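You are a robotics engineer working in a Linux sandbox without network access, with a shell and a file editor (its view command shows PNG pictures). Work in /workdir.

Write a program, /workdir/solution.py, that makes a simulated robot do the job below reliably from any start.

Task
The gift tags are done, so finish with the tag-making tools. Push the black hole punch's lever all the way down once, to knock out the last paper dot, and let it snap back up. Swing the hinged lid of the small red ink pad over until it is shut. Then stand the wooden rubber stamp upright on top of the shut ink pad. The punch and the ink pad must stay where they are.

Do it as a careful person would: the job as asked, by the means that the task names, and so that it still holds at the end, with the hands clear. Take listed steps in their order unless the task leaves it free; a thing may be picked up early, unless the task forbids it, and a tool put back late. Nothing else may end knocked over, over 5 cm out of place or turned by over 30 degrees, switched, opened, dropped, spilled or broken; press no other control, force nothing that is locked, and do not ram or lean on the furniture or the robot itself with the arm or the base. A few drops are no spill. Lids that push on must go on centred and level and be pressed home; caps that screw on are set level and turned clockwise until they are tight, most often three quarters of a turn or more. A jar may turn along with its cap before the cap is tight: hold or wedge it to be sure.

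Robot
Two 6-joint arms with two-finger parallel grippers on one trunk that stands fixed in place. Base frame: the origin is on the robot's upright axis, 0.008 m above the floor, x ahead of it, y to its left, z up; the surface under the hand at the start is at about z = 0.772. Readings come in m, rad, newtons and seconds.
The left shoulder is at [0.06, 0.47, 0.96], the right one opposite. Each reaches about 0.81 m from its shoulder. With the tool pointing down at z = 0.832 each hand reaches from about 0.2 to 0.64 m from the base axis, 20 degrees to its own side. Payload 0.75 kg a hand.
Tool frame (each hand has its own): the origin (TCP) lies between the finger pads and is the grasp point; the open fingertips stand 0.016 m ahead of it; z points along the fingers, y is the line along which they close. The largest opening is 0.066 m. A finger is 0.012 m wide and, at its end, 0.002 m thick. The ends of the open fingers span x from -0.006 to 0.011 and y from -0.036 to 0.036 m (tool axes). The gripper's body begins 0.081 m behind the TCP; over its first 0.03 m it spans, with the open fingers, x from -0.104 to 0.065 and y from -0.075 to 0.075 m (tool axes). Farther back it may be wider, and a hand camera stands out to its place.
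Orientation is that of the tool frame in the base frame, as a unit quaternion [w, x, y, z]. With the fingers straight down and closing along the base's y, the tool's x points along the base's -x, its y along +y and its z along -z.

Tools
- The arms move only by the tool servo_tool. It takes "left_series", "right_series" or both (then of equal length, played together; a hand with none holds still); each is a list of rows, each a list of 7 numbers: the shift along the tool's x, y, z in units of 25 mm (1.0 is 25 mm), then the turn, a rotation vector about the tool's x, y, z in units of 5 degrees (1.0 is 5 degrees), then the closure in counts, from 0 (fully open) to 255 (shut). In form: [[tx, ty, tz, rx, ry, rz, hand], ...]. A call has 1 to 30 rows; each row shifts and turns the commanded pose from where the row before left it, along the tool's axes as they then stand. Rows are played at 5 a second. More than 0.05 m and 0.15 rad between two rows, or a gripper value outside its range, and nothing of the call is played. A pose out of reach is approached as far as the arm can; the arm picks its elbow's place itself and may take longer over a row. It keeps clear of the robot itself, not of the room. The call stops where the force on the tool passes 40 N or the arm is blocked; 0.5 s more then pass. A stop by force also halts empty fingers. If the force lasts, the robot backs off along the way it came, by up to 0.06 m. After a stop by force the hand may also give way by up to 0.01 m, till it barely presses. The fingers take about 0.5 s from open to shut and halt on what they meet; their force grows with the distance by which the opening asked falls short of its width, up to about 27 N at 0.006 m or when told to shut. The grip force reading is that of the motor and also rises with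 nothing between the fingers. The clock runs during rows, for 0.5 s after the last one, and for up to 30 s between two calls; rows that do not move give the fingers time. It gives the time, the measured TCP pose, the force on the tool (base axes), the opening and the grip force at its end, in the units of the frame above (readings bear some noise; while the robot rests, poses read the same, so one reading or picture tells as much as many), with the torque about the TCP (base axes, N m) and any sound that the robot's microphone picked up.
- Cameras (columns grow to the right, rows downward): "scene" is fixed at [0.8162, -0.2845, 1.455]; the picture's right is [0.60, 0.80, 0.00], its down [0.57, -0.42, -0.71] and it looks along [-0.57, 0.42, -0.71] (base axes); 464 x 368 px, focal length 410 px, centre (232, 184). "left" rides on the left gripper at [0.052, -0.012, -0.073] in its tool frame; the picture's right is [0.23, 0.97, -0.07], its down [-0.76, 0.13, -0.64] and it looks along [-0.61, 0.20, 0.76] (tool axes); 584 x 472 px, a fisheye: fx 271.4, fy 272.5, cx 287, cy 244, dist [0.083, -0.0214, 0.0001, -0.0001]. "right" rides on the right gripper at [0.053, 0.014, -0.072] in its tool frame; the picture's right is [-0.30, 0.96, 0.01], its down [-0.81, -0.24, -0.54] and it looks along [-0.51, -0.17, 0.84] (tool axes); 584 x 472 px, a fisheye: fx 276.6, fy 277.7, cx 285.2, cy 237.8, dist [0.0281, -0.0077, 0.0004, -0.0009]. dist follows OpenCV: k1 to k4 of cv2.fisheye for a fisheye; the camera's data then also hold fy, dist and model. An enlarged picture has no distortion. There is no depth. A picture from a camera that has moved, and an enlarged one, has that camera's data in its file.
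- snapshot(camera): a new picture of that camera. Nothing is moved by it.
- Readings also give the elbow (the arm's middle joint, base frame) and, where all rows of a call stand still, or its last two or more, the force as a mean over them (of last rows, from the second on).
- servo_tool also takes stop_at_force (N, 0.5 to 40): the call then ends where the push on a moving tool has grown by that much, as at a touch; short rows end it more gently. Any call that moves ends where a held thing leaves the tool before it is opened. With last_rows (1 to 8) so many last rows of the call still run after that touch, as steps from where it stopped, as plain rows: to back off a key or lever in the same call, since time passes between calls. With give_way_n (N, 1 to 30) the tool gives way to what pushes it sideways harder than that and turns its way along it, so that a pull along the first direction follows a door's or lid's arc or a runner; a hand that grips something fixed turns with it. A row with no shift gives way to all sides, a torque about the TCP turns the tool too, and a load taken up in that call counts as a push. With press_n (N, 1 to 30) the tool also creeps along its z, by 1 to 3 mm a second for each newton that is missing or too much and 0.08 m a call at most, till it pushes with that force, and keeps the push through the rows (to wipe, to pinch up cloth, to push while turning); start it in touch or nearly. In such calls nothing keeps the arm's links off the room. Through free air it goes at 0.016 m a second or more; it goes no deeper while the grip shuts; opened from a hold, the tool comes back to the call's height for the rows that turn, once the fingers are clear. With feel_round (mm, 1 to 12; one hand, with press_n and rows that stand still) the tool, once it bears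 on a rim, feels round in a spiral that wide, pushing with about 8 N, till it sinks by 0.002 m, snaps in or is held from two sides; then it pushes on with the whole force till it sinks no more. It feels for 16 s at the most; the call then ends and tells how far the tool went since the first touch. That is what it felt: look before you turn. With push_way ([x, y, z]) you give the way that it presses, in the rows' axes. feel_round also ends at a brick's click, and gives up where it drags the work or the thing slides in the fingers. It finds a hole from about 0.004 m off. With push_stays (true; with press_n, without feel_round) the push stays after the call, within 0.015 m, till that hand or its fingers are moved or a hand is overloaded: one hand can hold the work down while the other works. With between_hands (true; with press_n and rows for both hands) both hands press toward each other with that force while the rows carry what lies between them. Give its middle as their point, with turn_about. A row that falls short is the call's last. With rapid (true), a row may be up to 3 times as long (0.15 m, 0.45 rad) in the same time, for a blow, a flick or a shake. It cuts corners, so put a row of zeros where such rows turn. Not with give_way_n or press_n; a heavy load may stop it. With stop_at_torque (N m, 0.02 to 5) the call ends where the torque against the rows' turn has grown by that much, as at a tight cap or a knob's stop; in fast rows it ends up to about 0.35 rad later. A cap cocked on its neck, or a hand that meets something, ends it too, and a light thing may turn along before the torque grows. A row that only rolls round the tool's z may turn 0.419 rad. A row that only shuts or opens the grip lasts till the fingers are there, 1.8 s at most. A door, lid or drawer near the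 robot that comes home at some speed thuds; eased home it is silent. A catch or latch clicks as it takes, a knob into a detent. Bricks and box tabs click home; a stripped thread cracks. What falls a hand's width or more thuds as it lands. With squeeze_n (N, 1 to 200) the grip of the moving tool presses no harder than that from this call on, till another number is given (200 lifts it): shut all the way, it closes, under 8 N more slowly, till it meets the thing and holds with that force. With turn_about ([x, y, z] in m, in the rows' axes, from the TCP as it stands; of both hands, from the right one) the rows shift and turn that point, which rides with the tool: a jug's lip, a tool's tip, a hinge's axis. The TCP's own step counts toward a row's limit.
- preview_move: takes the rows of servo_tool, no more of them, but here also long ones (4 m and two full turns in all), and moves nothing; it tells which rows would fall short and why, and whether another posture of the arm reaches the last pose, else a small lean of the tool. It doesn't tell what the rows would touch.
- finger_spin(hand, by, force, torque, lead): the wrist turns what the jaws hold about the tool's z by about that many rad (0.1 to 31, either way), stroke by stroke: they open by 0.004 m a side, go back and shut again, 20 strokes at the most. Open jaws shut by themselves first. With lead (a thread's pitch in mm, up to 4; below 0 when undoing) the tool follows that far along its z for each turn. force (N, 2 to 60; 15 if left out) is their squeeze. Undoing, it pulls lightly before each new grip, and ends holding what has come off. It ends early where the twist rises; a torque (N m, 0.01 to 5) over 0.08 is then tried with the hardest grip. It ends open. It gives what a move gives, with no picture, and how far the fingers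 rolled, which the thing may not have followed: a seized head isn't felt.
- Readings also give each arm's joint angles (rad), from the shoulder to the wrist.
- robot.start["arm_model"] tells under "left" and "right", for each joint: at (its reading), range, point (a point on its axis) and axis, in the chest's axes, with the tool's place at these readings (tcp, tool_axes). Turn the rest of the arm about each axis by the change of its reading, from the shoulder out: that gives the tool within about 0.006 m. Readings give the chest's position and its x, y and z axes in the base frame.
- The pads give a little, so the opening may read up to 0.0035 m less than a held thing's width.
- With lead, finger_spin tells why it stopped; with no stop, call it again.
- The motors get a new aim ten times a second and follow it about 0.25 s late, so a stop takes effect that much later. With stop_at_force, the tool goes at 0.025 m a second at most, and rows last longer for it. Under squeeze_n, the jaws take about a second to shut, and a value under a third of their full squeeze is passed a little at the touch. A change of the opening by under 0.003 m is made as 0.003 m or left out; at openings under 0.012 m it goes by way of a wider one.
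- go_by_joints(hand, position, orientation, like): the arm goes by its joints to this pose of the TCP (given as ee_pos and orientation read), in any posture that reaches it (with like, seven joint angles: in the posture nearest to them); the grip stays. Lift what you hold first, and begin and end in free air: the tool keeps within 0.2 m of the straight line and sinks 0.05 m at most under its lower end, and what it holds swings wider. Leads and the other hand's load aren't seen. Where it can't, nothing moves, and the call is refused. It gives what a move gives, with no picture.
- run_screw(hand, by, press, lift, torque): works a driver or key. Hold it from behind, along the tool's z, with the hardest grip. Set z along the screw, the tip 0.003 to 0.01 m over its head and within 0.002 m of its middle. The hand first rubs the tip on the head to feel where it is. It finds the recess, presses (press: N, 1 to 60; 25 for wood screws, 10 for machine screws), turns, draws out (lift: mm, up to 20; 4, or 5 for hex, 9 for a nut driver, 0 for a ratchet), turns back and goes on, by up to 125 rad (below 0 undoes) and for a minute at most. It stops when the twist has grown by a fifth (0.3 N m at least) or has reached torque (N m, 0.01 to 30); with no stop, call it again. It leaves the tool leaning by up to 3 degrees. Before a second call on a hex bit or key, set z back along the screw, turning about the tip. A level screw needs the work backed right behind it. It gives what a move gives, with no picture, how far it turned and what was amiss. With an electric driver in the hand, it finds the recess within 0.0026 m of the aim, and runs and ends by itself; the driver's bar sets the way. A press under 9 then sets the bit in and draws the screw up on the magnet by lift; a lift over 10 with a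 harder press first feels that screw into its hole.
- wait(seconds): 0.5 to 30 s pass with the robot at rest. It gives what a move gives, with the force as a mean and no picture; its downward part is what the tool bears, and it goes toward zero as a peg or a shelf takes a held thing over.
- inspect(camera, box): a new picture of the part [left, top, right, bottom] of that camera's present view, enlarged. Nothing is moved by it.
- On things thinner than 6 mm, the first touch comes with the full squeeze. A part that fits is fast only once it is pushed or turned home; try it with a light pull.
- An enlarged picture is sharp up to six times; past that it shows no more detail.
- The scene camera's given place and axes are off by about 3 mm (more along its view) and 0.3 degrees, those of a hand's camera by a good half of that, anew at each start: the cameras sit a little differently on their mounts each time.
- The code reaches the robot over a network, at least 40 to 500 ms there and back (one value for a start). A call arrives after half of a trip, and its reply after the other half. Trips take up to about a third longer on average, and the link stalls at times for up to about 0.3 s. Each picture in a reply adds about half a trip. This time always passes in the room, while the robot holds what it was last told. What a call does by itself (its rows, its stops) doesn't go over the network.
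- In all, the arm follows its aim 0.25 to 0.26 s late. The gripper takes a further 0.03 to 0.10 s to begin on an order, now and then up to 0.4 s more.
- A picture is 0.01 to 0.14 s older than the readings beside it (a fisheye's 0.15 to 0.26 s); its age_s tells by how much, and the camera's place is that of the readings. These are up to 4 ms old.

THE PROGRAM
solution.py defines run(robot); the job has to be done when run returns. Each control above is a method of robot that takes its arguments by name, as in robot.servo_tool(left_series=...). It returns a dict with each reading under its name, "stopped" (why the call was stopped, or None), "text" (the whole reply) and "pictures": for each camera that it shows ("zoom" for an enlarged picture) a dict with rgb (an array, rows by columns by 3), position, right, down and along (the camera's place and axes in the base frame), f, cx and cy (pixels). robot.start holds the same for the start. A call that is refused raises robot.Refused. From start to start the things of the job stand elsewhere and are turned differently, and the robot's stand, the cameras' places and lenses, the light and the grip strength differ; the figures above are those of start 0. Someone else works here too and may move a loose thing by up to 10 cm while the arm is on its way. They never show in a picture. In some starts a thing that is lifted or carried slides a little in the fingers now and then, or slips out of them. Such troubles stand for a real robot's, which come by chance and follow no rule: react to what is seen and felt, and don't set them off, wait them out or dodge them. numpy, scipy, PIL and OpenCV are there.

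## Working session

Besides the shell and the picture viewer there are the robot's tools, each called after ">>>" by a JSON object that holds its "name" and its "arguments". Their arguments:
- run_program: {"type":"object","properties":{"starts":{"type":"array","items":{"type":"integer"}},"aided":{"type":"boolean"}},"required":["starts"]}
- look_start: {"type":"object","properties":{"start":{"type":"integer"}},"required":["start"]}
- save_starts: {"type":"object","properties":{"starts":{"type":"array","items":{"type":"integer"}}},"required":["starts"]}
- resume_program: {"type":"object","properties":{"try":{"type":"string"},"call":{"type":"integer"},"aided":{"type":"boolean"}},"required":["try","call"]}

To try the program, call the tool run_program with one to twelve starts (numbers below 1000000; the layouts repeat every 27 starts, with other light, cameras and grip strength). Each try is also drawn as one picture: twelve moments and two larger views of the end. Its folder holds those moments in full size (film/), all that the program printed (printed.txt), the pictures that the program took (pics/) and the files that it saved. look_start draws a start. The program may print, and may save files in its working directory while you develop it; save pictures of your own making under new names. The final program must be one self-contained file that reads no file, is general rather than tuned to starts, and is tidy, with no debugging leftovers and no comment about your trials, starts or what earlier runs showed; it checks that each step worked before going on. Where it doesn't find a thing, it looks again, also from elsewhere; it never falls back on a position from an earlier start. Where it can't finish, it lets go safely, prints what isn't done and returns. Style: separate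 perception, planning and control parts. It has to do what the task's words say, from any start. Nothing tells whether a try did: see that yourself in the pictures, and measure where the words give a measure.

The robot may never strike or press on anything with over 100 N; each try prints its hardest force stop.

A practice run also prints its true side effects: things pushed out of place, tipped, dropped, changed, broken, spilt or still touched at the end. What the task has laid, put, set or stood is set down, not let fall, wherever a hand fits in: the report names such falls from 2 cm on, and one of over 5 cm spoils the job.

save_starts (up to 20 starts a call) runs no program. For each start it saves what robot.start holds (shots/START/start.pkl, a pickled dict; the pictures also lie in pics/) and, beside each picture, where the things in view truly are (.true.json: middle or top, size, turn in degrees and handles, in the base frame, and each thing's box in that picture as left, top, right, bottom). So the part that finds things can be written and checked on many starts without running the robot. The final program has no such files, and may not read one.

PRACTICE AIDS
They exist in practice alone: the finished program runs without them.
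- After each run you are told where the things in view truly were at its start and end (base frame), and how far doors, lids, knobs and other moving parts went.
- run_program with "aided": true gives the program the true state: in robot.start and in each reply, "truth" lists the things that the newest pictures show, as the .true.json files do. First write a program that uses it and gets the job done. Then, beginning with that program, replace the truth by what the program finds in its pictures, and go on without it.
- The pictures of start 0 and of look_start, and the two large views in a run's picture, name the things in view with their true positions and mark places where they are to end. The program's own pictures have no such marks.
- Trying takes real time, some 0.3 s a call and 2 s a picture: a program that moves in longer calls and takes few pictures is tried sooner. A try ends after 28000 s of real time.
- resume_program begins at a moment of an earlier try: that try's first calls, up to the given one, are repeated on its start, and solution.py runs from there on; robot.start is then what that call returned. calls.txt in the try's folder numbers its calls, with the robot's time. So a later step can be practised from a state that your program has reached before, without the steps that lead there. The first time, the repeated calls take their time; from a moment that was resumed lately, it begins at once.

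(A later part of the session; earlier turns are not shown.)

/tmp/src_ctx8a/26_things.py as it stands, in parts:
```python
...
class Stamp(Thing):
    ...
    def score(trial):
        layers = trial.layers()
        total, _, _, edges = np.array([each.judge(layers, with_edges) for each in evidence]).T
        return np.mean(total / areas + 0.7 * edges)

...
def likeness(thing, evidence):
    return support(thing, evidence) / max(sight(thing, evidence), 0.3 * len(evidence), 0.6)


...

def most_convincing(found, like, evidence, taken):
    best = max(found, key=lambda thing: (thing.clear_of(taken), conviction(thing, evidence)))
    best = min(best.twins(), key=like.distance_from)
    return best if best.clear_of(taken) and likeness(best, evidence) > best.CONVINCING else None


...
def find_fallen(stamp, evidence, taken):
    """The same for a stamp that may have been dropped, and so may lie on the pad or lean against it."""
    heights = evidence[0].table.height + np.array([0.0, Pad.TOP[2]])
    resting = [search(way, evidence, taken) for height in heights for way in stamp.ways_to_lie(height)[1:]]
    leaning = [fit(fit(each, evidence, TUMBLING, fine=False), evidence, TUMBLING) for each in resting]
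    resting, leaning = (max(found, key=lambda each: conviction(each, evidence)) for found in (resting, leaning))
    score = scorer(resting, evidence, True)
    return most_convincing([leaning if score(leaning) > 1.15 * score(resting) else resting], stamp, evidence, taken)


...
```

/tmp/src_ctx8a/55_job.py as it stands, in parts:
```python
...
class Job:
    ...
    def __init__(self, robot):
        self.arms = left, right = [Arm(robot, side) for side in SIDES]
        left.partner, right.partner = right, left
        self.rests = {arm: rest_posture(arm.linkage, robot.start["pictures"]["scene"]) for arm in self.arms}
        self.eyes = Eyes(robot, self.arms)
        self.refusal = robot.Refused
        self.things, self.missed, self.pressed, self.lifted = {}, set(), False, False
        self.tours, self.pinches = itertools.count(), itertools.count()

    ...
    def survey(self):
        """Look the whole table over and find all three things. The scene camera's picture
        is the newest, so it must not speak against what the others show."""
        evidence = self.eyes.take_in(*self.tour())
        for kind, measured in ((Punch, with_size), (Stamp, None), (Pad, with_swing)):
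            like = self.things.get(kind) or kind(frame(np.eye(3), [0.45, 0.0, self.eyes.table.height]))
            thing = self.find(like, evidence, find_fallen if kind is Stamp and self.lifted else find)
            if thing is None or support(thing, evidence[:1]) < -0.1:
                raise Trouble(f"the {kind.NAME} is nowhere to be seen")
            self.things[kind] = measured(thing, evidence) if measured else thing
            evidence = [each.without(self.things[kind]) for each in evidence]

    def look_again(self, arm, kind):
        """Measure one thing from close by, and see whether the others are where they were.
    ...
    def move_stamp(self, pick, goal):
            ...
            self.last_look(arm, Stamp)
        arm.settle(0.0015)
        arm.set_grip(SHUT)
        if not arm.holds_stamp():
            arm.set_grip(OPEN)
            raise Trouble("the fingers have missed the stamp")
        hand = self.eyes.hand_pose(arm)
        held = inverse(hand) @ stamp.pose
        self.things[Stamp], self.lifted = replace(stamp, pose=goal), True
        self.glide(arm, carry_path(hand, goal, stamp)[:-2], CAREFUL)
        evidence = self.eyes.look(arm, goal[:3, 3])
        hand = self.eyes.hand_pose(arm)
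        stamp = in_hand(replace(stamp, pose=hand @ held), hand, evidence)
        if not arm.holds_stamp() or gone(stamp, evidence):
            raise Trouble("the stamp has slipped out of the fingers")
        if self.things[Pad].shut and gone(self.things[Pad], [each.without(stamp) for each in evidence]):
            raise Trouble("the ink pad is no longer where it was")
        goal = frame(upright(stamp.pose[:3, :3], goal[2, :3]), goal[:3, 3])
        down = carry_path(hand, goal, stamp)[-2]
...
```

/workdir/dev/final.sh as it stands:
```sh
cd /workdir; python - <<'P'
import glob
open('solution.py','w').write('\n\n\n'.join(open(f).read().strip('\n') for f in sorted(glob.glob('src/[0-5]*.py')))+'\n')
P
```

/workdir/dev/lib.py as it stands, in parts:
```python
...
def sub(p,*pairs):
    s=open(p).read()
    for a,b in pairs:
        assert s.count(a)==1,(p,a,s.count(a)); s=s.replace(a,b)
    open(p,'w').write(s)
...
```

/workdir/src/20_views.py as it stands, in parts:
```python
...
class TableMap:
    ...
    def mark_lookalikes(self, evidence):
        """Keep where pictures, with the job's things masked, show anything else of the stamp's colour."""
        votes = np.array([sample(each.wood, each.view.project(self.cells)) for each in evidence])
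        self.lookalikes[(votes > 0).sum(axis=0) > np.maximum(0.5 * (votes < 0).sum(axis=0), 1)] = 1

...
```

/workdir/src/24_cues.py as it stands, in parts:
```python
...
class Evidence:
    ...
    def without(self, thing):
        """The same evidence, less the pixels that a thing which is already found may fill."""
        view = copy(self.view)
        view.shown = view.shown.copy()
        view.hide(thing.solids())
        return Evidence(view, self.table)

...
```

View /workdir/v/a.png

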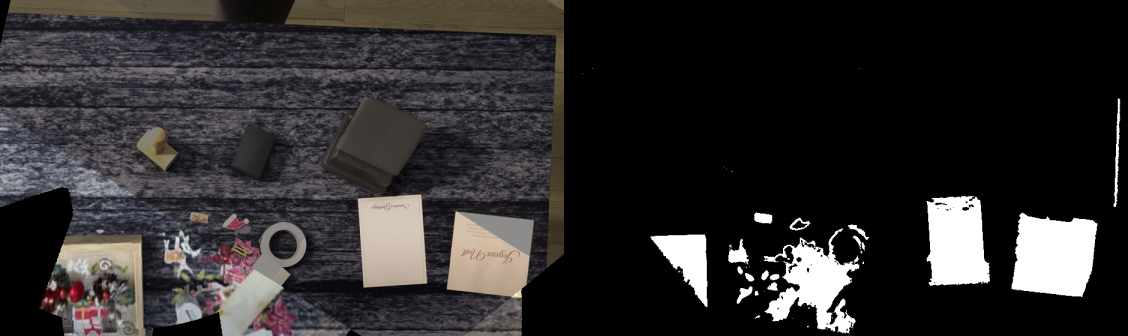

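```bash
cd /workdir && export OMP_NUM_THREADS=1 OPENBLAS_NUM_THREADS=1 && python - <<'P'
import sys; sys.path.insert(0,'dev')
from lib import sub
sub('src/20_views.py',
 ("self.lookalikes[(votes > 0).sum(axis=0) > np.maximum(0.5 * (votes < 0).sum(axis=0), 1)] = 1",
  "self.lookalikes = (votes > 0).sum(axis=0) > np.maximum(0.5 * (votes < 0).sum(axis=0), 1)"))
sub('src/26_things.py',
 ("def most_convincing(found, like, evidence, taken):","def most_convincing(found, like, evidence, taken, strictness=1.0):"),
 ("likeness(best, evidence) > best.CONVINCING else None","likeness(best, evidence) > strictness * best.CONVINCING else None"),
 ("    return most_convincing([leaning if score(leaning) > 1.15 * score(resting) else resting], stamp, evidence, taken)",
  "    best = leaning if score(leaning) > 1.15 * score(resting) else resting\n    return most_convincing([best], stamp, evidence, taken, strictness=0.8)"))
sub('src/55_job.py',
 ("        self.things, self.missed, self.pressed, self.lifted = {}, set(), False, False\n",
  "        self.things, self.backdrop, self.missed = {}, [], set()\n        self.pressed, self.lifted = False, False\n"),
 ("            evidence = [each.without(self.things[kind]) for each in evidence]\n",
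  "            evidence = [each.without(self.things[kind]) for each in evidence]\n        self.backdrop = evidence\n"),
 ("        self.things[Stamp], self.lifted = replace(stamp, pose=goal), True\n",
  "        self.things[Stamp], self.lifted = replace(stamp, pose=goal), True\n        self.eyes.table.mark_lookalikes(self.backdrop)\n"))
P
python dev/an45.py 2>&1 | cut -c1-200; cat src/30_plan.py
```

```text
[ 450.75 -189.25  774.36] 0.0 0.84 now (array([ 450.75, -189.25,  774.36]), np.float64(0.0), np.float64(0.84), np.float64(2.32))
[498.18   9.88 790.36] 1.57 0.69 now (array([498.11,   9.92, 790.36]), np.float64(1.57), np.float64(0.69), np.float64(1.49))
[ 605.75 -276.5   774.36] 0.0 0.23 now (array([ 557.24, -103.42,  811.01]), np.float64(1.92), np.float64(0.48), np.float64(0.36))
[ 605.75 -276.5   774.36] 0.0 [(0.0, 0.0), (0.0, 0.0), (0.0, 0.0), (0.1, 0.2), (0.0, 0.0), (0.1, 0.1), (0.1, 0.1), (0.1, 0.2), (0.1, 0.2)] 0.23 0.19
[ 556.76 -102.84  810.36] 1.89 [(0.6, 0.9), (0.0, 0.0), (0.2, 0.1), (0.6, 0.9), (0.0, 0.0), (0.1, 0.9), (0.2, 0.9), (0.6, 0.9), (0.2, 0.7)] 0.48 0.33
# ======================================================================================
# Planning
# ======================================================================================

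@lru_cache(maxsize=8)
def hand_points(opening):
    """Points on the hand in tool axes, and which of them belong to the fingers."""
    points = np.vstack([edge_points(solid, 0.012) for solid in hand_solids(opening)])
    return points, points[:, 2] > -0.06


@lru_cache(maxsize=4)
def finger_end(sign, opening):
    """Points on the end of one finger, in tool axes."""
    return edge_points(finger_solid(sign, opening)[:8], 0.001)


class Room:
    """What a hand has to keep clear of: the table, the robot's stand, the clutter at
    the table's back, and the given solids."""

    def __init__(self, height, solids=()):
        self.height = height
        fixed = [PLATFORM, block((0.70, 1.2), (-1, 1), (0, 1.6))]
        self.bodies = [(solid.min(axis=0), solid.max(axis=0), np.unique(ConvexHull(solid).equations.round(5), axis=0))
                       for solid in [*fixed, *solids]]

    def gap(self, points):
        """The least distance of these points from the solids, up to 0.04 m."""
        least = 0.04
        for low, high, faces in self.bodies:
            near = points[np.all((points > low - least) & (points < high + least), axis=1)]
            if len(near):
                least = min(least, (near @ faces[:, :3].T + faces[:, 3]).max(axis=1).min())
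        return least

    def hand_gap(self, pose, opening):
        """The same for a hand, of which only the fingers may come down to the table."""
        own, fingers = hand_points(round(opening, 3))
        points = carry(pose, own)
        return min(self.gap(points), points[~fingers, 2].min() - self.height)


def route(start, goal, pose_of, room, opening):
    """Postures that lead from one posture to another, rising or drawing back from what is in the way."""
    def gap(joints):
        pose = pose_of(joints)
        return min(room.hand_gap(pose, opening), pose[2, 3] - room.height - 0.045)

    def free(first, second):
        count = int(np.abs(second - first).max() / 0.03) + 2
        return all(gap(joints) >= enough for joints in np.linspace(first, second, count))

    detours = [np.zeros(6)] + [size * np.array([0, -1, bend, 0, 0, 0])
                               for size in (0.12, 0.25, 0.45) for bend in (0.5, 1.4)]
    for slack in (0.9, 0.5):
        least = min(0.035, gap(start), gap(goal))
        enough = min(slack * least, least - 0.002)
        outs, ins = ([step for step in detours if free(end, end + step)] for end in (start, goal))
        for out, back in sorted(itertools.product(outs, ins), key=lambda pair: np.abs(pair).sum()):
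            if free(start + out, goal + back):
                return [start + out] * bool(out.any()) + [goal + back] * bool(back.any()) + [goal]
    raise Trouble("there is no free way for the arm")


def rest_posture(linkage, scene_picture):
    """A posture drawn back from the table that hides little of it from the scene camera."""
    work = block(np.linspace(0.30, 0.62, 17), np.linspace(-0.32, 0.32, 33), [TABLE_GUESS])

    def left_in_view(joints):
        view = View(scene_picture)
        view.hide(linkage.solids(joints, FULL_OPENING, linkage.pose(joints)))
        return sample(view.shown, view.project(work)[None]).sum()

    places = [(0.25, 0.30), (0.29, 0.39), (0.30, 0.47), (0.18, 0.27)]
    postures = [linkage.solve(frame(tool_axes(0, 0.1), [x, y * linkage.sign, 1.04])) for x, y in places]
    return max((joints for joints in postures if joints is not None), key=left_in_view)


def viewpoints(linkage, round_number):
    """Postures from which a hand's camera overlooks its half of the table; others each round."""
    shift = [-0.015 * (round_number % 3), -0.04 * (round_number % 2), 0.01 * (round_number % 4)]
    spots = [((0.34, 0.10, 0.99), 0.0, 0.2), ((0.49, 0.13, 0.95), -0.7, 0.35), ((0.52, 0.25, 0.97), -1.3, 0.15),
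             ((0.41, 0.26, 0.98), -0.2, 0.1)]
    poses = [frame(tool_axes(heading * linkage.sign, lean), np.add(place, shift) * [1, linkage.sign, 1])
             for place, heading, lean in spots]
    return [joints for joints in map(linkage.solve, poses) if joints is not None]


@dataclass
class Move:
    """One way to do a step: `path` gives the tool's poses for the thing as it lies."""

    arm: object
    path: object
    merit: float


def reachable(linkage, poses):
    joints = None
    for pose in poses:
        before, joints = joints, linkage.solve(pose, joints)
        if joints is None or joints[4] < 0.25 or (before is not None and np.abs(joints - before).max() > 1.2):
            return False
    return True


def ranked(moves, thing, rooms, opening):
    """The moves that are in reach and have room, the best first; tight and far ones lose merit.
    `rooms` holds one room for the whole path, or one for each of its poses."""
    waiting, rated = sorted(moves, key=lambda move: move.merit), []
    while waiting or rated:
        if rated and (not waiting or rated[-1].merit >= waiting[-1].merit):
            move = rated.pop()
            if reachable(move.arm.linkage, move.path(thing)):
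                yield move
            continue
        move = waiting.pop()
        poses, gap = move.path(thing), 0.02
        stretch = max(map(move.arm.linkage.stretch, poses))
        for pose, room in zip(poses, itertools.cycle(rooms)):
            gap = min(gap, room.hand_gap(pose, opening)) if gap > 0 and stretch < Linkage.REACH else 0.0
        if gap > 0:
            strain = 3 * (1 - gap / 0.02) ** 2 + 3 * max(1 - gap / 0.005, 0) + (max(stretch - 0.53, 0) / 0.04) ** 3
            rated.append(replace(move, merit=move.merit - strain))
            rated.sort(key=lambda move: move.merit)


def press_path(axes, punch):
    """Shut fingers: high over the lever's handle, just over it, and with the lever down."""
    top, bottom = punch.handle(0.0), punch.handle(punch.FULL_SWING)
    bottom[:2] += 0.3 * (top - bottom)[:2]
    return [tool_at(axes, fingertip(1, 0.0), place) for place in (top + 0.06 * UP, top + 0.008 * UP, bottom)]


def press_moves(arms, punch):
    for arm, lean, roll in itertools.product(arms, np.arange(6) * 0.12, (0.0, 0.7, -0.7)):
        axes = tool_axes(bearing(punch.place - arm.linkage.shoulder), lean, roll)
        yield Move(arm, partial(press_path, axes), -2 * lean - 0.1 * abs(roll))


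def pinch_grip(along, axes):
    """In the pad's axes: the tool across the flat lid, with just the thin end of one finger in
    the gap at the hinge. Also how far the other finger reaches below the lid's rim."""
    grip = tool_at(axes, fingertip(1, 0.0), [along, (Pad.LID_START + Pad.LID_END) / 2, 0.0])
    own = np.vstack([finger_end(sign, Pad.LID_END - Pad.LID_START) for sign in (1, -1)])
    _, y, z = carry(grip, own).T
    inner, thick = y < grip[1, 3], own[:, 2] < 0.012
    rise = Pad.CASE[:, 2].max() - z[inner & thick].min()
    return shifted(grip, rise * UP), Pad.PIVOT[2] - rise - z[~inner].min()


def pinch_path(grip, swing, pad):
    """Fingers ajar: high over the lid, just over it, at the gap, and down in it; then
    round the hinge with the lid between them, half way and the whole swing; out and away."""
    height = Pad.PIVOT[2] - carry(grip, SHUT_TIP)[:, 2].min()
    poses = [shifted(grip, [0, 0.001, z]) for z in (0.06, height + 0.006, height - 0.002)]
    poses.append(shifted(grip, [0, 0.002, 0]))
    poses += [hinged(pad.PIVOT, share * swing) @ grip for share in (0.5, 1.0)]
    poses += [shifted(poses[-1], lift * UP - back * poses[-1][:3, 2]) for lift, back in ((0.003, 0.01), (0.025, 0.03))]
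    return [pad.pose @ pose for pose in poses]


def pinch_moves(arms, swing):
    leans = np.radians(np.arange(-50, 51, 5))
    ways = itertools.product((0.0, 0.014, -0.014, 0.028, -0.028), (0.0, np.pi), leans, (-0.1, -0.05, 0.0))
    for along, heading, lean, tilt in ways:
        grip, overlap = pinch_grip(along, turn([tilt, 0, 0]) @ tool_axes(heading, lean))
        merit = -1.5 * abs(lean) - 10 * abs(along) - 8 * (tilt + 0.1) - 500 * max(0.006 - overlap, 0.0)
        if overlap > 0.0025:
            yield from (Move(arm, partial(pinch_path, grip, swing), merit) for arm in arms)


def rock_path(pose, angle, _):
    """The tool tipped across its fingers' width, about their ends."""
    return [pose, pose @ tool_at(turn([0, angle, 0]), fingertip(1, 0.0), fingertip(1, 0.0))]


# The lid's swings along its path, and the places in that path that have a name.
LID_STATIONS = np.radians([15, 30, 45, 62, 80, 95, 109, 121, 134, 149, 164, 177])
BESIDE, DOWN, UNDER, FREED, TIPPED, LEANING, HOME = 2, 3, 4, 7, 11, 13, 16


def lid_swing_at(station):
    return LID_STATIONS[station - UNDER - 1]


def lid_path(edge, inward, skew, lean, finger, pad):
    """One open finger, leaning like a ramp. It comes from above to BESIDE the lid's edge, goes
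    DOWN and UNDER it, and round the hinge till the lid is FREED, TIPPED, LEANING and HOME."""
    axes = pad.pose[:3, :3] @ tool_axes(inward + skew, lean, -finger * np.pi / 2)

    def pose(depth, swing, height=None):
        """The fingertip so deep behind the lid; without a height, the finger touches the lid's back."""
        lid = pad.pose @ hinged(pad.PIVOT, swing)
        tool = tool_at(axes, fingertip(finger, FULL_OPENING), carry(lid, edge + depth * level(inward)))
        if height is None:
            x, y, z = carry(inverse(lid) @ tool, finger_end(finger, FULL_OPENING)).T
            height = pad.LID_GAP - z[(np.abs(x) < pad.LID_SIDE) & (y < pad.LID_END)].max(initial=0.0)
        return shifted(tool, height * lid[:3, 2])

    below = 0.0025 - min(0.02 * np.sin(pad.swing), 0.009)
    bite = (pad.LID_GAP - 0.0025) * np.tan(lean + FINGER_TAPER) + 0.0035
    poses = [shifted(pose(-0.008, pad.swing, below), lift * UP) for lift in (0.07, 0.035, 0.008, 0.0)]
    poses.append(pose(bite, pad.swing, below))
    poses += [pose(np.interp(swing, [0.15, 0.85], [bite, 0.013]), swing)
              for swing in np.maximum(LID_STATIONS, pad.swing)]
    return poses + [shifted(poses[-1], 0.07 * UP)]


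def lid_moves(arm, pad):
    edges = [([x, pad.LID_END, 0], -np.pi / 2, -4 * abs(x)) for x in (0.0, 0.022, -0.022)]
    edges += [([side * pad.LID_SIDE, y, 0], (1 + side) * np.pi / 2, 70 * (y - 0.08))
              for side in (1, -1) for y in (0.074, 0.069, 0.063)]
    ways = itertools.product(edges, np.radians([0, 15, -15, 30, -30, 45, -45]), np.radians([58, 51, 44, 36]), (1, -1))
    for (edge, inward, merit), skew, lean, finger in ways:
        path = partial(lid_path, np.array(edge), inward, skew, lean, finger)
        yield Move(arm, path, merit + 4 * (lean - 1.0) - skew ** 2)


def hold_path(heading, lean, roll, pad):
    """Shut fingers: from above onto the pad near its hinge; then over to its front, onto that, and away."""
    axes = pad.pose[:3, :3] @ tool_axes(heading, lean, roll)
    heights = SHUT_TIP @ axes[2]
    tip = SHUT_TIP[heights < heights.min() + 0.001].mean(axis=0)
    spots = [(0.0, 0.015), (np.clip(-0.05 * np.cos(heading), -0.026, 0.026), -0.016)]
    rear, front = (tool_at(axes, tip, pad.point([x, y, pad.FELT[:, 2].max()])) for x, y in spots)
    if not pad.caught:
        rear = front
    away = 0.02 * UP - 0.05 * axes[:, 2]
    return [shifted(rear, away), shifted(rear, 0.008 * UP), rear,
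            shifted(front, 0.008 * UP), front, shifted(front, away - 0.01 * UP)]


def hold_moves(arm, pad):
    ahead = bearing((pad.place - arm.linkage.shoulder) @ pad.pose[:3, :3])
    ways = itertools.product(range(-80, 81, 20), (20, 32, 42, 52), range(-135, 181, 45))
    for skew, lean, roll in map(np.radians, ways):
        path = partial(hold_path, ahead + skew, lean, roll)
        yield Move(arm, path, -1.5 * (lean - 0.35) - 0.2 * skew ** 2 - 0.1 * abs(roll))


def lid_merit(lift, hold, release):
    """The later the holding hand can let go, the better."""
    return lift.merit + (hold.merit - 1.5 * (LEANING - release) ** 2 if hold else 0.0)


def swept_lid(pad, first, last):
    swings = np.maximum(np.linspace(first, last, 5), pad.swing)
    return [np.vstack([replace(pad, swing=swing).solids()[-1] for swing in swings])]


def swept_hand(poses, opening=FULL_OPENING):
    return [np.vstack([carry(pose, solid) for pose in poses]) for solid in hand_solids(opening)]


def pick_path(grip, stamp):
    """Open fingers: drawn back from the stamp, near it and round it. The grip is given in the stamp's axes."""
    pose = stamp.pose @ grip
    return [shifted(pose, share * (0.02 * UP - 0.045 * pose[:3, 2])) for share in (1.0, 0.5, 0.0)]


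def grips_on(stamp):
    """The tool's axes, the place and the merit of each grip, in the stamp's axes: across the
    knob and, where the stamp has fallen over, also across its neck or an end of its block."""
    for heading, roll in itertools.product(np.radians(np.arange(0, 360, 15)), (0.0, np.pi)):
        for lean in np.radians([5, 20, 35, 48, 60, 72, 84] + [96, 108, 120] * stamp.lies):
            yield tool_axes(heading, lean, roll), stamp.KNOB, -lean - 0.1 * roll
            if stamp.lies and 1.0 < lean < 1.7:
                yield tool_axes(heading, lean, roll), stamp.NECK, -2.0
        for along, out in itertools.product((0.024, -0.024), [0.005, 0.016] * stamp.lies):
            end = np.array([along, -out * np.sin(heading), 0.01])
            yield tool_axes(heading, np.pi / 2, roll + np.pi / 2), end, -2.0 - 60 * out


def pick_moves(arms, stamp, opening):
    grasp_point = np.array([0.002, 0.0, 0.005 * stamp.lies])
    tips, floor = [fingertip(sign, opening) for sign in (1, -1)], np.vstack(stamp.solids())[:, 2].min()
    for axes, place, merit in grips_on(stamp):
        grip = tool_at(axes, grasp_point, stamp.size * place)
        slant = abs((stamp.pose @ grip)[2, 1])
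        if slant < 0.35 and carry(stamp.pose @ grip, tips)[:, 2].min() > floor + 0.003:
            yield from (Move(arm, partial(pick_path, grip), merit - 3 * slant) for arm in arms)


def carry_path(hand, goal, stamp):
    """The hand with the stamp in it: lifted a little, across, down at the goal, and away."""
    down = goal @ inverse(stamp.pose) @ hand
    height = max(down[2, 3] + 0.014, hand[2, 3] + (0.032 if stamp.lies else 0.02))
    lifted, over = (shifted(pose, (height - pose[2, 3]) * UP) for pose in (hand, down))
    across = [nudged(lifted, share * twist_between(lifted, over)) for share in np.linspace(0, 1, 8)]
    return across + [down, shifted(down, 0.02 * UP - 0.045 * down[:3, 2])]


def goals_on(pad):
    """Ways for the stamp to stand on the shut pad; lengthwise is best."""
    return [(frame(pad.pose[:3, :3] @ turn(yaw * UP), pad.point(pad.TOP)), -3 * np.sin(yaw) ** 2)
            for yaw in np.radians(np.arange(0, 360, 15))]


class Planner:
    """Chooses the moves for the things as they lie. Each plan is a tuple that begins
    with its first move, or None where there is no way."""

    def __init__(self, arms, things, table):
        self.arms, self.table = arms, table
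        self.punch, self.pad, self.stamp = things[Punch], things[Pad], things[Stamp]

    def room(self, things, solids=()):
        return Room(self.table.height, [*solids, *(solid for thing in things for solid in thing.solids())])

    def press(self):
        moves = ranked(press_moves(self.arms, self.punch), self.punch, [self.room([self.pad, self.stamp])], 0.0)
        return next(zip(moves), None)

    def pinch(self, mind_stamp=True):
        """The move with which one hand turns the flat lid out of its catch, and how far it swings the lid."""
        room = self.room([self.punch] + [self.stamp] * mind_stamp)
        plans = [(replace(move, merit=move.merit + merit), swing) for swing, merit in ((0.38, 0.0), (0.26, -1.0))
                 for move in itertools.islice(ranked(pinch_moves(self.arms, swing), self.pad, [room], AJAR_OPENING), 1)]
        return max(plans, key=lambda plan: plan[0].merit, default=None)

    def rocking(self, arm, pose):
        """The farthest poses to which the hand can rock from this one, either way."""
        room = self.room([self.punch, self.stamp])
        ways = [[Move(arm, partial(rock_path, pose, sign * angle), 40 * angle) for angle in (0.08, 0.16, 0.24)]
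                for sign in (1, -1)]
        return [move.path(self.pad)[-1] for moves in ways
                for move in itertools.islice(ranked(moves, self.pad, [room], AJAR_OPENING), 1)]

    def lid(self, mind_stamp=True, swing=None):
        """The move that swings the lid, the move with which the other hand holds the pad, and the
        place in the first one's path at which that hand lets go. A tipped lid needs no holding."""
        pad, others = replace(self.pad, swing=swing or self.pad.swing), [self.punch] + [self.stamp] * mind_stamp

        def clear_of(holds, things, early, late):
            return ranked(holds, pad, [self.room(things, early)] * 3 + [self.room(things, late)] * 3, 0.0)

        best, top = None, -np.inf
        for lifter, holder in (self.arms, self.arms[::-1]):
            lifts = list(itertools.islice(ranked(lid_moves(lifter, pad), pad, [self.room(others)], FULL_OPENING), 40))
            if lifts and pad.swing > lid_swing_at(TIPPED):
                best, top = max((best, top), ((lifts[0], None, UNDER), lifts[0].merit), key=lambda pair: pair[1])
                continue
            for release in range(LEANING, TIPPED - 1, -1) if lifts else ():
                holds = list(clear_of(hold_moves(holder, pad), others, swept_lid(pad, 0.0, 0.9),
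                                      swept_lid(pad, 0.8, lid_swing_at(release) + 0.07)))
                for lift in lifts:
                    if not holds or lid_merit(lift, holds[0], release) < top + 0.3:
                        break
                    poses = lift.path(pad)
                    early, late = swept_hand(poses[:FREED + 1]), swept_hand(poses[FREED:release + 1])
                    hold = next(clear_of(holds, [], early, late), None)
                    if hold and lid_merit(lift, hold, release) > top:
                        best, top = (lift, hold, release), lid_merit(lift, hold, release)
        return best

    def carry_stamp(self, stamp, goals):
        """The move that picks the stamp up, and the best of the (pose, merit) goals to which it can be taken."""
        room, room_with_stamp = self.room([self.punch, self.pad]), self.room([self.punch, self.pad, stamp])
        body = np.vstack([edge_points(stamp.PARTS[0], 0.008), stamp.KNOB])
        opening, best, top = NARROW_OPENING if stamp.lies else FULL_OPENING, None, -np.inf
        for pick in ranked(pick_moves(self.arms, stamp, opening), stamp, [room_with_stamp], opening):
            if pick.merit < top + 0.1:
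                break
            hand = pick.path(stamp)[-1]
            moves = [Move(pick.arm, partial(carry_path, hand, goal),
                          pick.merit + merit - 0.1 * turn_between(stamp.pose, goal)) for goal, merit in goals]
            for move in ranked([move for move in moves if move.merit > top], stamp, [room], FULL_OPENING):
                carried = [pose @ inverse(hand) @ stamp.pose for pose in move.path(stamp)]
                if move.merit > top and min(room.gap(carry(pose, body)) for pose in carried[1:-2]) > 0.003:
                    best, top = (pick, carried[-2]), move.merit
                    break
        return best

    def stamp_to_pad(self):
        return self.carry_stamp(self.stamp, goals_on(self.pad)) or self.stamp_to_free_spot()

    def stamp_to_free_spot(self, taken=()):
        """The stamp set down clear of the taken solids, where a new grip can bring it to the pad."""
        room = self.room([self.punch, self.pad], taken)
        girth = lathed((0.01, 0.0), (0.01, 0.035), (0.04, 0.01), (0.075, 0.015))
        spots = [spot for spot in self.table.bare_spots() if spot[0] < 0.5 and room.gap(spot + girth) > 0.03]
        spots.sort(key=lambda spot: np.linalg.norm(spot - self.stamp.place) + 1.5 * abs(spot[1]))
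        ways = self.stamp.ways_to_lie(self.table.height)[1:4 if self.stamp.lies else 2]
        for spot, way, yaw in itertools.product(spots[:6:2], ways, np.arange(8) * np.pi / 4):
            there = way.changed([*(spot - way.point(way.MIDDLE))[:2], 0, 0, 0, yaw, 0, 0])
            plan = self.carry_stamp(self.stamp, [(twin.pose, 0.0) for twin in there.twins()])
            if plan and self.carry_stamp(there, goals_on(self.pad)):
                return plan
        return None

    def lid_work(self, mind_stamp):
        """All the moves that shut the lid, and their merit together."""
        pinch, swing = (self.pad.caught and self.pinch(mind_stamp)) or (None, None)
        plan = self.lid(mind_stamp, swing)
        if not plan:
            return [], -np.inf
        merit = lid_merit(*plan) + (pinch.merit if pinch else -12.0 * self.pad.caught)
        return [move for move in (pinch, *plan[:2]) if move], merit

    def stamp_aside(self):
        """The stamp put out of the way, if it cramps the hands at the lid."""
        _, cramped = self.lid_work(mind_stamp=True)
        if cramped > -7.0:
            return None
        moves, free = self.lid_work(mind_stamp=False)
        if not free > cramped + 2.0:
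            return None
        return self.stamp_to_free_spot([solid for move in moves for solid in swept_hand(move.path(self.pad))])
```

```bash
cd /workdir && cat src/00_geometry.py src/10_robot.py src/22_calib.py src/50_arm.py
```

```text
"""Press the hole punch, shut the ink pad, and stand the rubber stamp on it.

The scene camera gives a map of the table's grain. Every picture of a hand camera
is matched against that map, which tells where the hand truly is. The things are
found by fitting simple solids to the pictures, moves are planned in joint space
round those solids, and each step is checked by camera before the next one.
"""
import itertools
from copy import copy
from dataclasses import dataclass, replace
from functools import cached_property, lru_cache, partial

import cv2
import numpy as np
from scipy.optimize import least_squares
from scipy.spatial import ConvexHull
from scipy.spatial.transform import Rotation

# ======================================================================================
# Geometry
# ======================================================================================

SIDES = {"left": 1.0, "right": -1.0}
UP = np.array([0.0, 0.0, 1.0])
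FINGERS_DOWN = np.diag([-1.0, 1.0, -1.0])


class Trouble(Exception):
    """A step cannot go on the way it was planned."""


def turn(vector):
    """The rotation matrix of a rotation vector."""
    return cv2.Rodrigues(np.array(vector, float))[0]


def turn_vector(matrix):
    return Rotation.from_matrix(matrix).as_rotvec()


def frame(rotation, position):
    pose = np.eye(4)
    pose[:3, :3] = rotation
    pose[:3, 3] = position
    return pose


def inverse(pose):
    return frame(pose[:3, :3].T, -pose[:3, :3].T @ pose[:3, 3])


def carry(pose, points):
    """Points given in the axes of a pose, in the axes that the pose is given in."""
    return np.asarray(points) @ pose[:3, :3].T + pose[:3, 3]


def shifted(pose, shift):
    return frame(pose[:3, :3], pose[:3, 3] + shift)


def nudged(pose, twist):
    """The pose shifted by twist[:3] and turned about its own origin by twist[3:]."""
    return frame(turn(twist[3:]) @ pose[:3, :3], pose[:3, 3] + twist[:3])


def twist_between(first, second):
    return np.r_[second[:3, 3] - first[:3, 3], turn_vector(second[:3, :3] @ first[:3, :3].T)]


def turn_between(first, second):
    return np.linalg.norm(twist_between(first, second)[3:])


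def level(angle):
    """The level unit vector at this angle from the base's x."""
    return np.array([np.cos(angle), np.sin(angle), 0.0])


def bearing(vector):
    return np.arctan2(vector[1], vector[0])


def upright(rotation, own_axis):
    """The rotation tipped just so far that one of its own axes points up."""
    axis = rotation @ own_axis
    across = np.cross(axis, UP)
    return turn(across / (np.linalg.norm(across) + 1e-12) * np.arctan2(np.linalg.norm(across), axis[2])) @ rotation


def tool_axes(heading, lean, roll=0.0):
    """Fingers that point down, tipped by lean towards heading and rolled about their length."""
    return turn(heading * UP) @ turn([0, -lean, 0]) @ FINGERS_DOWN @ turn([0, 0, roll])


def tool_at(axes, own_point, place):
    """The tool pose with these axes that has one of the tool's own points at this place."""
    return frame(axes, place - axes @ own_point)


def block(xs, ys, zs):
    return np.array(list(itertools.product(xs, ys, zs)), float)


def rounded_block(half_width, ys, zs, radius):
    """A block with rounded upright edges."""
    arc = radius * np.array([[0.0, 1.0], [0.3, 0.3], [1.0, 0.0]])
    return np.vstack([block((x - half_width, half_width - x), (ys[0] + y, ys[1] - y), zs) for x, y in arc])


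def lathed(*profile):
    """A round solid from pairs of height and radius."""
    return np.array([radius * level(angle) + height * UP
                     for height, radius in profile for angle in np.arange(16) * np.pi / 8])


def hinged(pivot, angle):
    """The motion that turns by this angle about a line along x through the pivot."""
    rotation = turn([angle, 0, 0])
    return frame(rotation, pivot - rotation @ pivot)


def climb(score, start, steps, halvings):
    """Pattern search for the parameters with the highest score."""
    best, steps = np.array(start, float), np.array(steps, float)
    top = score(best)
    for _ in range(halvings + 1):
        for _ in range(12):
            before = best
            for step in np.diag(steps)[steps > 0]:
                for trial in (best + step, best - step):
                    value = score(trial)
                    if value > top:
                        best, top = trial, value
                        break
            if best is before:
                break
            value = score(2 * best - before)
            if value > top:
                best, top = 2 * best - before, value
        steps = steps / 2
    return best, top


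# ======================================================================================
# The robot's build
# ======================================================================================

MOVING_JOINTS = [0, 1, 3, 4, 5, 6]
FULL_OPENING = 0.066
FINGER_TAPER = 0.097
OPEN, AJAR, NARROW, SHUT = 0, 35, 80, 255
AJAR_OPENING, NARROW_OPENING = (FULL_OPENING * (1 - closure / SHUT) for closure in (AJAR, NARROW))
SHUT_TIP = block((-0.0013, 0.0088), (-0.002, 0.002), [0.016])
TABLE_GUESS = 0.78
PLATFORM = block((-0.25, 0.18), (-0.62, 0.62), (0.70, 0.835))


def fingertip(sign, opening):
    """The middle of one finger's end, in tool axes."""
    return np.array([0.0037, sign * opening / 2, 0.016])


def finger_solid(sign, opening):
    corners = np.vstack([block((-0.0013, 0.0088), (0.0, 0.0015), [0.016]),
                         block((-0.014, 0.018), (0.0035, 0.020), [-0.020]),
                         block((-0.027, 0.028), (0.007, 0.029), [-0.052]),
                         block((-0.022, 0.022), (0.008, 0.030), [-0.081])])
    return (corners + [0, opening / 2, 0]) * [1, sign, 1]


def hand_solids(opening):
    """Convex parts of a hand in tool axes: fingers, rail, motor, housing, camera, wrist."""
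    return [finger_solid(1, opening), finger_solid(-1, opening),
            block((-0.022, 0.030), (-0.076, 0.076), (-0.108, -0.081)),
            block((-0.060, 0.022), (-0.028, 0.028), (-0.142, -0.106)),
            block((-0.106, -0.056), (-0.024, 0.024), (-0.142, -0.093)),
            block((0.020, 0.072), (-0.030, 0.030), (-0.095, -0.064)),
            block((-0.030, 0.030), (-0.030, 0.030), (-0.225, -0.142))]


def edge_points(corners, spacing):
    """Points along the edges of a convex solid."""
    hull = ConvexHull(corners)
    pairs = {tuple(sorted(pair)) for face in hull.simplices
             for pair in itertools.combinations(face, 2)}
    lines = [np.linspace(corners[a], corners[b],
                         int(np.linalg.norm(corners[a] - corners[b]) / spacing) + 2)[1:-1]
             for a, b in pairs]
    return np.vstack([corners[hull.vertices]] + lines)


class Linkage:
    """The kinematics of one arm, as its motors read them."""

    REACH, LEAST_BEND = 0.592, 0.45

    def __init__(self, start, side):
        model = start["arm_model"][side]
        chest = frame(np.array(start["chest axes"]).T, start["chest position"])
        self.zero = np.array(model["at"])[MOVING_JOINTS]
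        self.limits = np.array(model["range"])[MOVING_JOINTS]
        self.points = carry(chest, np.array(model["point"])[MOVING_JOINTS])
        axes = np.array(model["axis"])[MOVING_JOINTS] @ chest[:3, :3].T
        self.axes = axes / np.linalg.norm(axes, axis=1, keepdims=True)
        tool = chest @ frame(np.array(model["tool_axes"]).T, model["tcp"])
        self.tool = frame(turn(turn_vector(tool[:3, :3])), tool[:3, 3])
        self.sign = SIDES[side]
        self.shoulder = self.points[1]
        self.wrist_length = np.linalg.norm(self.tool[:3, 3] - self.points[4])

    def chain(self, joints):
        """The tool's pose, and a point and the direction of each joint's axis."""
        moved, points, axes = np.eye(4), np.empty((6, 3)), np.empty((6, 3))
        for i, angle in enumerate(joints - self.zero):
            points[i], axes[i] = carry(moved, self.points[i]), moved[:3, :3] @ self.axes[i]
            rotation = turn(self.axes[i] * angle)
            moved = moved @ frame(rotation, self.points[i] - rotation @ self.points[i])
        return moved @ self.tool, points, axes

    def pose(self, joints):
        return self.chain(joints)[0]

    def pose_and_jacobian(self, joints):
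        pose, points, axes = self.chain(joints)
        return pose, np.vstack([np.cross(axes, pose[:3, 3] - points).T, axes.T])

    def gravity(self, joints):
        """Roughly the torque of the arm's own weight at each joint, in N m."""
        pose, points, axes = self.chain(joints)
        middles = np.vstack([(points[:5] + points[1:]) / 2, carry(pose, [-0.01, 0, -0.09])])
        weights = -9.81 * np.array([0.0, 0.8, 0.32, 0.41, 0.12, 0.7])
        levers = [weights[i:] @ (middles[i:] - points[i]) for i in range(6)]
        return np.sum(np.cross(levers, UP) * axes, axis=1)

    def stretch(self, pose):
        """How far the wrist is from the shoulder when the tool has this pose."""
        return np.linalg.norm(pose[:3, 3] - self.wrist_length * pose[:3, 2] - self.shoulder)

    def rough_posture(self, pose):
        """An elbow-up posture from which the exact one for a pose can be sought."""
        heading = bearing(pose[:3, 3] - self.wrist_length * pose[:3, 2] - self.shoulder)
        joints = np.array([-self.sign * heading, 0.5, 1.4, 0.0, 1.1, 0.0])
        rolled = self.pose(joints)[:3, :3].T @ pose[:3, :3]
        joints[5] = -self.sign * np.arctan2(rolled[1, 0] - rolled[0, 1], rolled[0, 0] + rolled[1, 1])
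        return joints

    def solve(self, pose, near=None):
        """The joint angles for a pose, or None where the arm cannot take it with ease."""
        if self.stretch(pose) > self.REACH:
            return None
        joints = self.rough_posture(pose) if near is None else np.array(near)
        for _ in range(25):
            now, jacobian = self.pose_and_jacobian(joints)
            error = twist_between(now, pose)
            if np.abs(error).max() < 2e-5:
                inside = np.all(joints > self.limits[:, 0] + 0.07) and np.all(joints < self.limits[:, 1] - 0.07)
                return joints if inside and joints[4] > 0.12 else None
            step = jacobian.T @ np.linalg.solve(jacobian @ jacobian.T + 1e-5 * np.eye(6), error)
            joints = joints + step * min(1.0, 0.5 / np.abs(step).max())
        return None

    def solids(self, joints, opening, pose):
        """Convex parts that cover the whole arm, with its hand at this pose."""
        points = self.chain(joints)[1]
        girth = block(*[(-0.04, 0.04)] * 3)
        links = [np.vstack([points[a] + girth, points[b] + girth]) for a, b in ((1, 2), (2, 4))]
        return links + [carry(pose, solid) for solid in hand_solids(opening)]


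def level_scene_camera(scene, height, sightings):
    """The small turn of the scene camera about the table's middle that makes the table
    flat and level for all hand views. Sightings are (view, pixels, places)."""
    middle = frame(np.eye(3), [0.45, 0.0, height])

    def correction(tilt):
        return middle @ frame(turn([*tilt, 0.0]), 0.0) @ inverse(middle)

    def misfit(values):
        change = correction(values[:2])
        eye = carry(change, scene.pose[:3, 3])
        parts = [values[:2] / 0.005]
        for (view, pixels, places), twist in zip(sightings, values[2:].reshape(-1, 6)):
            rays = carry(change, places) - eye
            on_table = eye + rays * ((height - eye[2]) / rays[:, 2:])
            parts.append((view.project(on_table, nudged(view.pose, twist)) - pixels).ravel() / 0.3)
        return np.concatenate(parts)

    fit = least_squares(misfit, np.zeros(2 + 6 * len(sightings)), loss="soft_l1", x_scale=0.01, max_nfev=15)
    return correction(fit.x[:2])


class Calibration:
    """A running estimate of how the hands' true poses differ from the read ones.

    Both arms share the map's shift, turn and scale against the base. Each has its own
    joint offsets, joint bending, a slow drift, and what is left of its camera's mount error.
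    """

    MIDDLE = np.array([0.45, 0.0, 0.78])
    SHARED = [0.005] * 3 + [0.002, 0.002, 0.006] + [0.02]
    OFFSETS = [0.01, 0.01, 0.01, 0.03, 0.03, 0.05]
    BENDING = [0.001, 0.001, 0.002, 0.008, 0.008, 0.001]
    DRIFT = [0.0003] * 3 + [0.001] * 3
    MOUNT = [0.0004] * 3 + [0.003] * 3
    NOISE = [0.0003] * 3 + [0.0015] * 3

    def __init__(self, eye):
        self.eye = eye
        spread = np.array(self.SHARED + 2 * (self.OFFSETS + self.BENDING + self.DRIFT + self.MOUNT))
        self.state, self.covariance = np.zeros(len(spread)), np.diag(spread ** 2)

    @property
    def scale(self):
        """How much too large the map is."""
        return 1 + self.state[6]

    @staticmethod
    def first_column(linkage):
        return 7 if linkage.sign > 0 else 31

    def effects(self, linkage, joints):
        """The read tool pose, and how each unknown moves the true one away from it."""
        pose, jacobian = linkage.pose_and_jacobian(joints)
        effect = np.zeros((6, len(self.state)))
        effect[:, :6] = np.eye(6)
        effect[:3, 3:6] = np.cross(np.eye(3), pose[:3, 3] - self.MIDDLE).T
        effect[:3, 6] = pose[:3, 3] - self.eye
        first = self.first_column(linkage)
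        effect[:, first:first + 18] = np.hstack([jacobian, jacobian * linkage.gravity(joints), np.eye(6)])
        return pose, effect

    def true_pose(self, linkage, joints):
        pose, effect = self.effects(linkage, joints)
        return nudged(pose, effect @ self.state)

    def joints_for(self, linkage, pose, near):
        """The joint readings, close to the given ones, at which the tool truly has this pose."""
        for _ in range(4):
            jacobian = linkage.pose_and_jacobian(near)[1]
            error = twist_between(self.true_pose(linkage, near), pose)
            near = near + jacobian.T @ np.linalg.solve(jacobian @ jacobian.T + 1e-5 * np.eye(6), error)
        if np.abs(error).max() > 0.002 or near[2] < linkage.LEAST_BEND:
            raise Trouble("a pose on the way is out of the arm's reach")
        return near

    def learn(self, linkage, joints, seen_pose):
        """Take in a tool pose that the hand's camera has measured, unless it is far-fetched."""
        pose, effect = self.effects(linkage, joints)
        drift = self.first_column(linkage) + 12 + np.arange(6)
        effect[:, drift + 6] = np.kron(np.eye(2), pose[:3, :3])
        self.covariance[drift, drift] += np.square(self.DRIFT)
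        surprise = twist_between(pose, seen_pose) - effect @ self.state
        weight = np.linalg.inv(effect @ self.covariance @ effect.T + np.diag(np.square(self.NOISE)))
        if surprise @ weight @ surprise > 400:
            return False
        gain = self.covariance @ effect.T @ weight
        self.state = self.state + gain @ surprise
        self.covariance = self.covariance - gain @ effect @ self.covariance
        return True


# ======================================================================================
# Control
# ======================================================================================

INCHING, CREEPING, CAREFUL, BRISK = 0.004, 0.02, 0.05, 0.12


class Stopped(Trouble):
    """The robot has ended a move early."""


class Arm:
    """Drives one arm along joint paths, making up for its joints' sag and friction."""

    COMPLIANCE = np.array([0.005, 0.0036, 0.0014, 0.010, 0.007, 0.02])
    FRICTION = np.array([0.003, 0.003, 0.003, 0.002, 0.0035, 0.002])
    FRICTION_UNDER_LOAD = np.array([0.0, 0.0024, 0.001, 0.0, 0.0, 0.0])

    def __init__(self, robot, side):
        self.robot, self.side, self.partner = robot, side, self
        self.linkage = Linkage(robot.start, side)
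        self.grip = OPEN
        self.take(robot.start)
        self.forget_aim()

    def forget_aim(self):
        self.goal, self.aim, self.aim_known, self.push = self.joints, self.joints, False, 0.0
        self.way, self.extra_lead = np.zeros(6), np.zeros((2, 6))

    def report(self, reply):
        """Pass a reply to both arms. A stop makes the robot drop the aims of both."""
        for arm in (self, self.partner):
            arm.take(reply)
            if reply["stopped"]:
                arm.forget_aim()

    def take(self, reply):
        """Keep this arm's readings from a reply."""
        w, x, y, z = reply[f"{self.side}_orientation"]
        self.read_pose = frame(Rotation.from_quat([x, y, z, w]).as_matrix(), reply[f"{self.side}_ee_pos"])
        joints = np.array(reply[f"{self.side}_joint angles"])[MOVING_JOINTS]
        pose, jacobian = self.linkage.pose_and_jacobian(joints)
        self.joints = joints + np.linalg.lstsq(jacobian, twist_between(pose, self.read_pose), rcond=0.005)[0]
        self.opening = reply[f"{self.side}_grip_width"]
        self.force = np.array(reply.get(f"{self.side}_mean force", reply[f"{self.side}_force"]))

    def lead(self, joints, way, push):
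        """How far each motor's aim has to lie from its joint to keep it moving this way
        while the fingers push down with so many newtons."""
        weight = self.linkage.gravity(joints)
        friction = self.FRICTION + self.FRICTION_UNDER_LOAD * np.abs(weight)
        load = weight + push * self.linkage.pose_and_jacobian(joints)[1][2]
        return way * friction - self.COMPLIANCE * load + np.where(way > 0, *self.extra_lead)

    def regain_aim(self):
        """At the start and after a stop, let the robot's own joint move settle the motors' aim."""
        if self.aim_known:
            return
        aim = self.joints + self.lead(self.joints, np.zeros(6), 0.0)
        pose = self.linkage.pose(aim)
        x, y, z, w = Rotation.from_matrix(pose[:3, :3]).as_quat().tolist()
        reply = self.robot.go_by_joints(hand=self.side, position=pose[:3, 3].tolist(), orientation=[w, x, y, z],
                                        like=np.insert(aim, 2, 0.0).tolist())
        self.goal, self.aim, self.aim_known = self.joints, aim, True
        self.report(reply)

    def rows_between(self, first, second):
        """The rows that take the commanded pose from one motor aim to another."""
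        step = inverse(self.linkage.pose(first)) @ self.linkage.pose(second)
        shift, rotation = step[:3, 3], turn_vector(step[:3, :3])
        if np.linalg.norm(shift) > 0.045 or np.linalg.norm(rotation) > 0.135:
            middle = (first + second) / 2
            return self.rows_between(first, middle) + self.rows_between(middle, second)
        return [(shift / 0.025).tolist() + (np.degrees(rotation) / 5).tolist() + [self.grip]]

    def play(self, aims):
        """Send motor aims, five a second."""
        rows = [row for pair in zip([self.aim] + aims, aims) for row in self.rows_between(*pair)]
        self.aim = aims[-1]
        for first in range(0, len(rows), 30):
            try:
                reply = self.robot.servo_tool(**{f"{self.side}_series": rows[first:first + 30]})
                self.report(reply)
                reason = reply["stopped"] or ("out of reach" if "out of reach" in reply["text"] else None)
            except self.robot.Refused as refusal:
                reason = refusal
            if reason:
                self.forget_aim()
                raise Stopped(f"the {self.side} arm was stopped: {reason}")

    def follow(self, path, pace, push=0.0):
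        """Move through these postures at a pace in metres a second and ease to a halt,
        while the downward push changes evenly to the given one."""
        stations = [(self.goal, self.way)]
        for goal in path:
            twist = twist_between(self.linkage.pose(self.goal), self.linkage.pose(goal))
            step = goal - self.goal
            length = max(np.linalg.norm(twist[:3]), 0.3 * np.linalg.norm(twist[3:]), 0.2 * np.abs(step).max())
            count = int((length + 0.001 * abs(push - self.push) / len(path)) / (0.2 * pace)) + 1
            self.way = np.where(np.abs(step) > 0.001, np.sign(step), self.way)
            stations += [(joints, self.way) for joints in np.linspace(self.goal, goal, count + 1)[1:]]
            self.goal = goal
        pushes, self.push = np.linspace(self.push, push, len(stations)), push
        aims = [joints + self.lead(joints, way, push) for (joints, way), push in zip(stations, pushes)]
        self.play(aims[1:-1] + [aims[-1] + share * (aims[-2] - aims[-1]) for share in (0.4, 0.1, 0.0, 0.0)])

    def settle(self, tolerance):
        """Creep up to the goal, learning what lead the joints lack."""
        for _ in range(4):
            if np.linalg.norm(self.shortfall()) < tolerance:
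                return
            lacking = np.clip(self.goal - self.joints, -0.01, 0.01)
            self.extra_lead = np.clip(self.extra_lead + 0.6 * lacking * [self.way > 0, self.way <= 0], -0.02, 0.02)
            self.way = np.where(np.abs(lacking) > 0.001, np.sign(lacking), self.way)
            self.follow([self.goal], CREEPING)

    def unlearn(self):
        """Drop the lead that was learnt in another posture, or against a thing in the way."""
        self.extra_lead = np.zeros((2, 6))

    def shortfall(self):
        """From where the tool is to where it should be."""
        return self.linkage.pose(self.goal)[:3, 3] - self.read_pose[:3, 3]

    def ease(self):
        """Stop pushing."""
        if self.push:
            self.follow([self.goal], CAREFUL)

    def holds_stamp(self):
        return self.grip == SHUT and 0.008 < self.opening < Stamp.KNOB_WIDTH + 0.005

    def holds_lid(self):
        return self.grip == SHUT and abs(self.opening - (Pad.LID_END - Pad.LID_START)) < 0.004

    def set_grip(self, closure):
        if closure != self.grip:
            self.grip = closure
            self.play([self.aim] * 3)
```

```bash
cd /workdir && bash dev/final.sh && python -m py_compile solution.py && awk 'length>120' solution.py | wc -l && wc -l solution.py && (python -m pyflakes solution.py 2>&1 | head -5); grep -n "open(\|pickle\|truth\|note(" solution.py | head; cp -r src /tmp/src_ctx8b; cp solution.py /tmp/solution_8b.py
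```

```text
0
2024 solution.py
python3.13: No module named pyflakes
```

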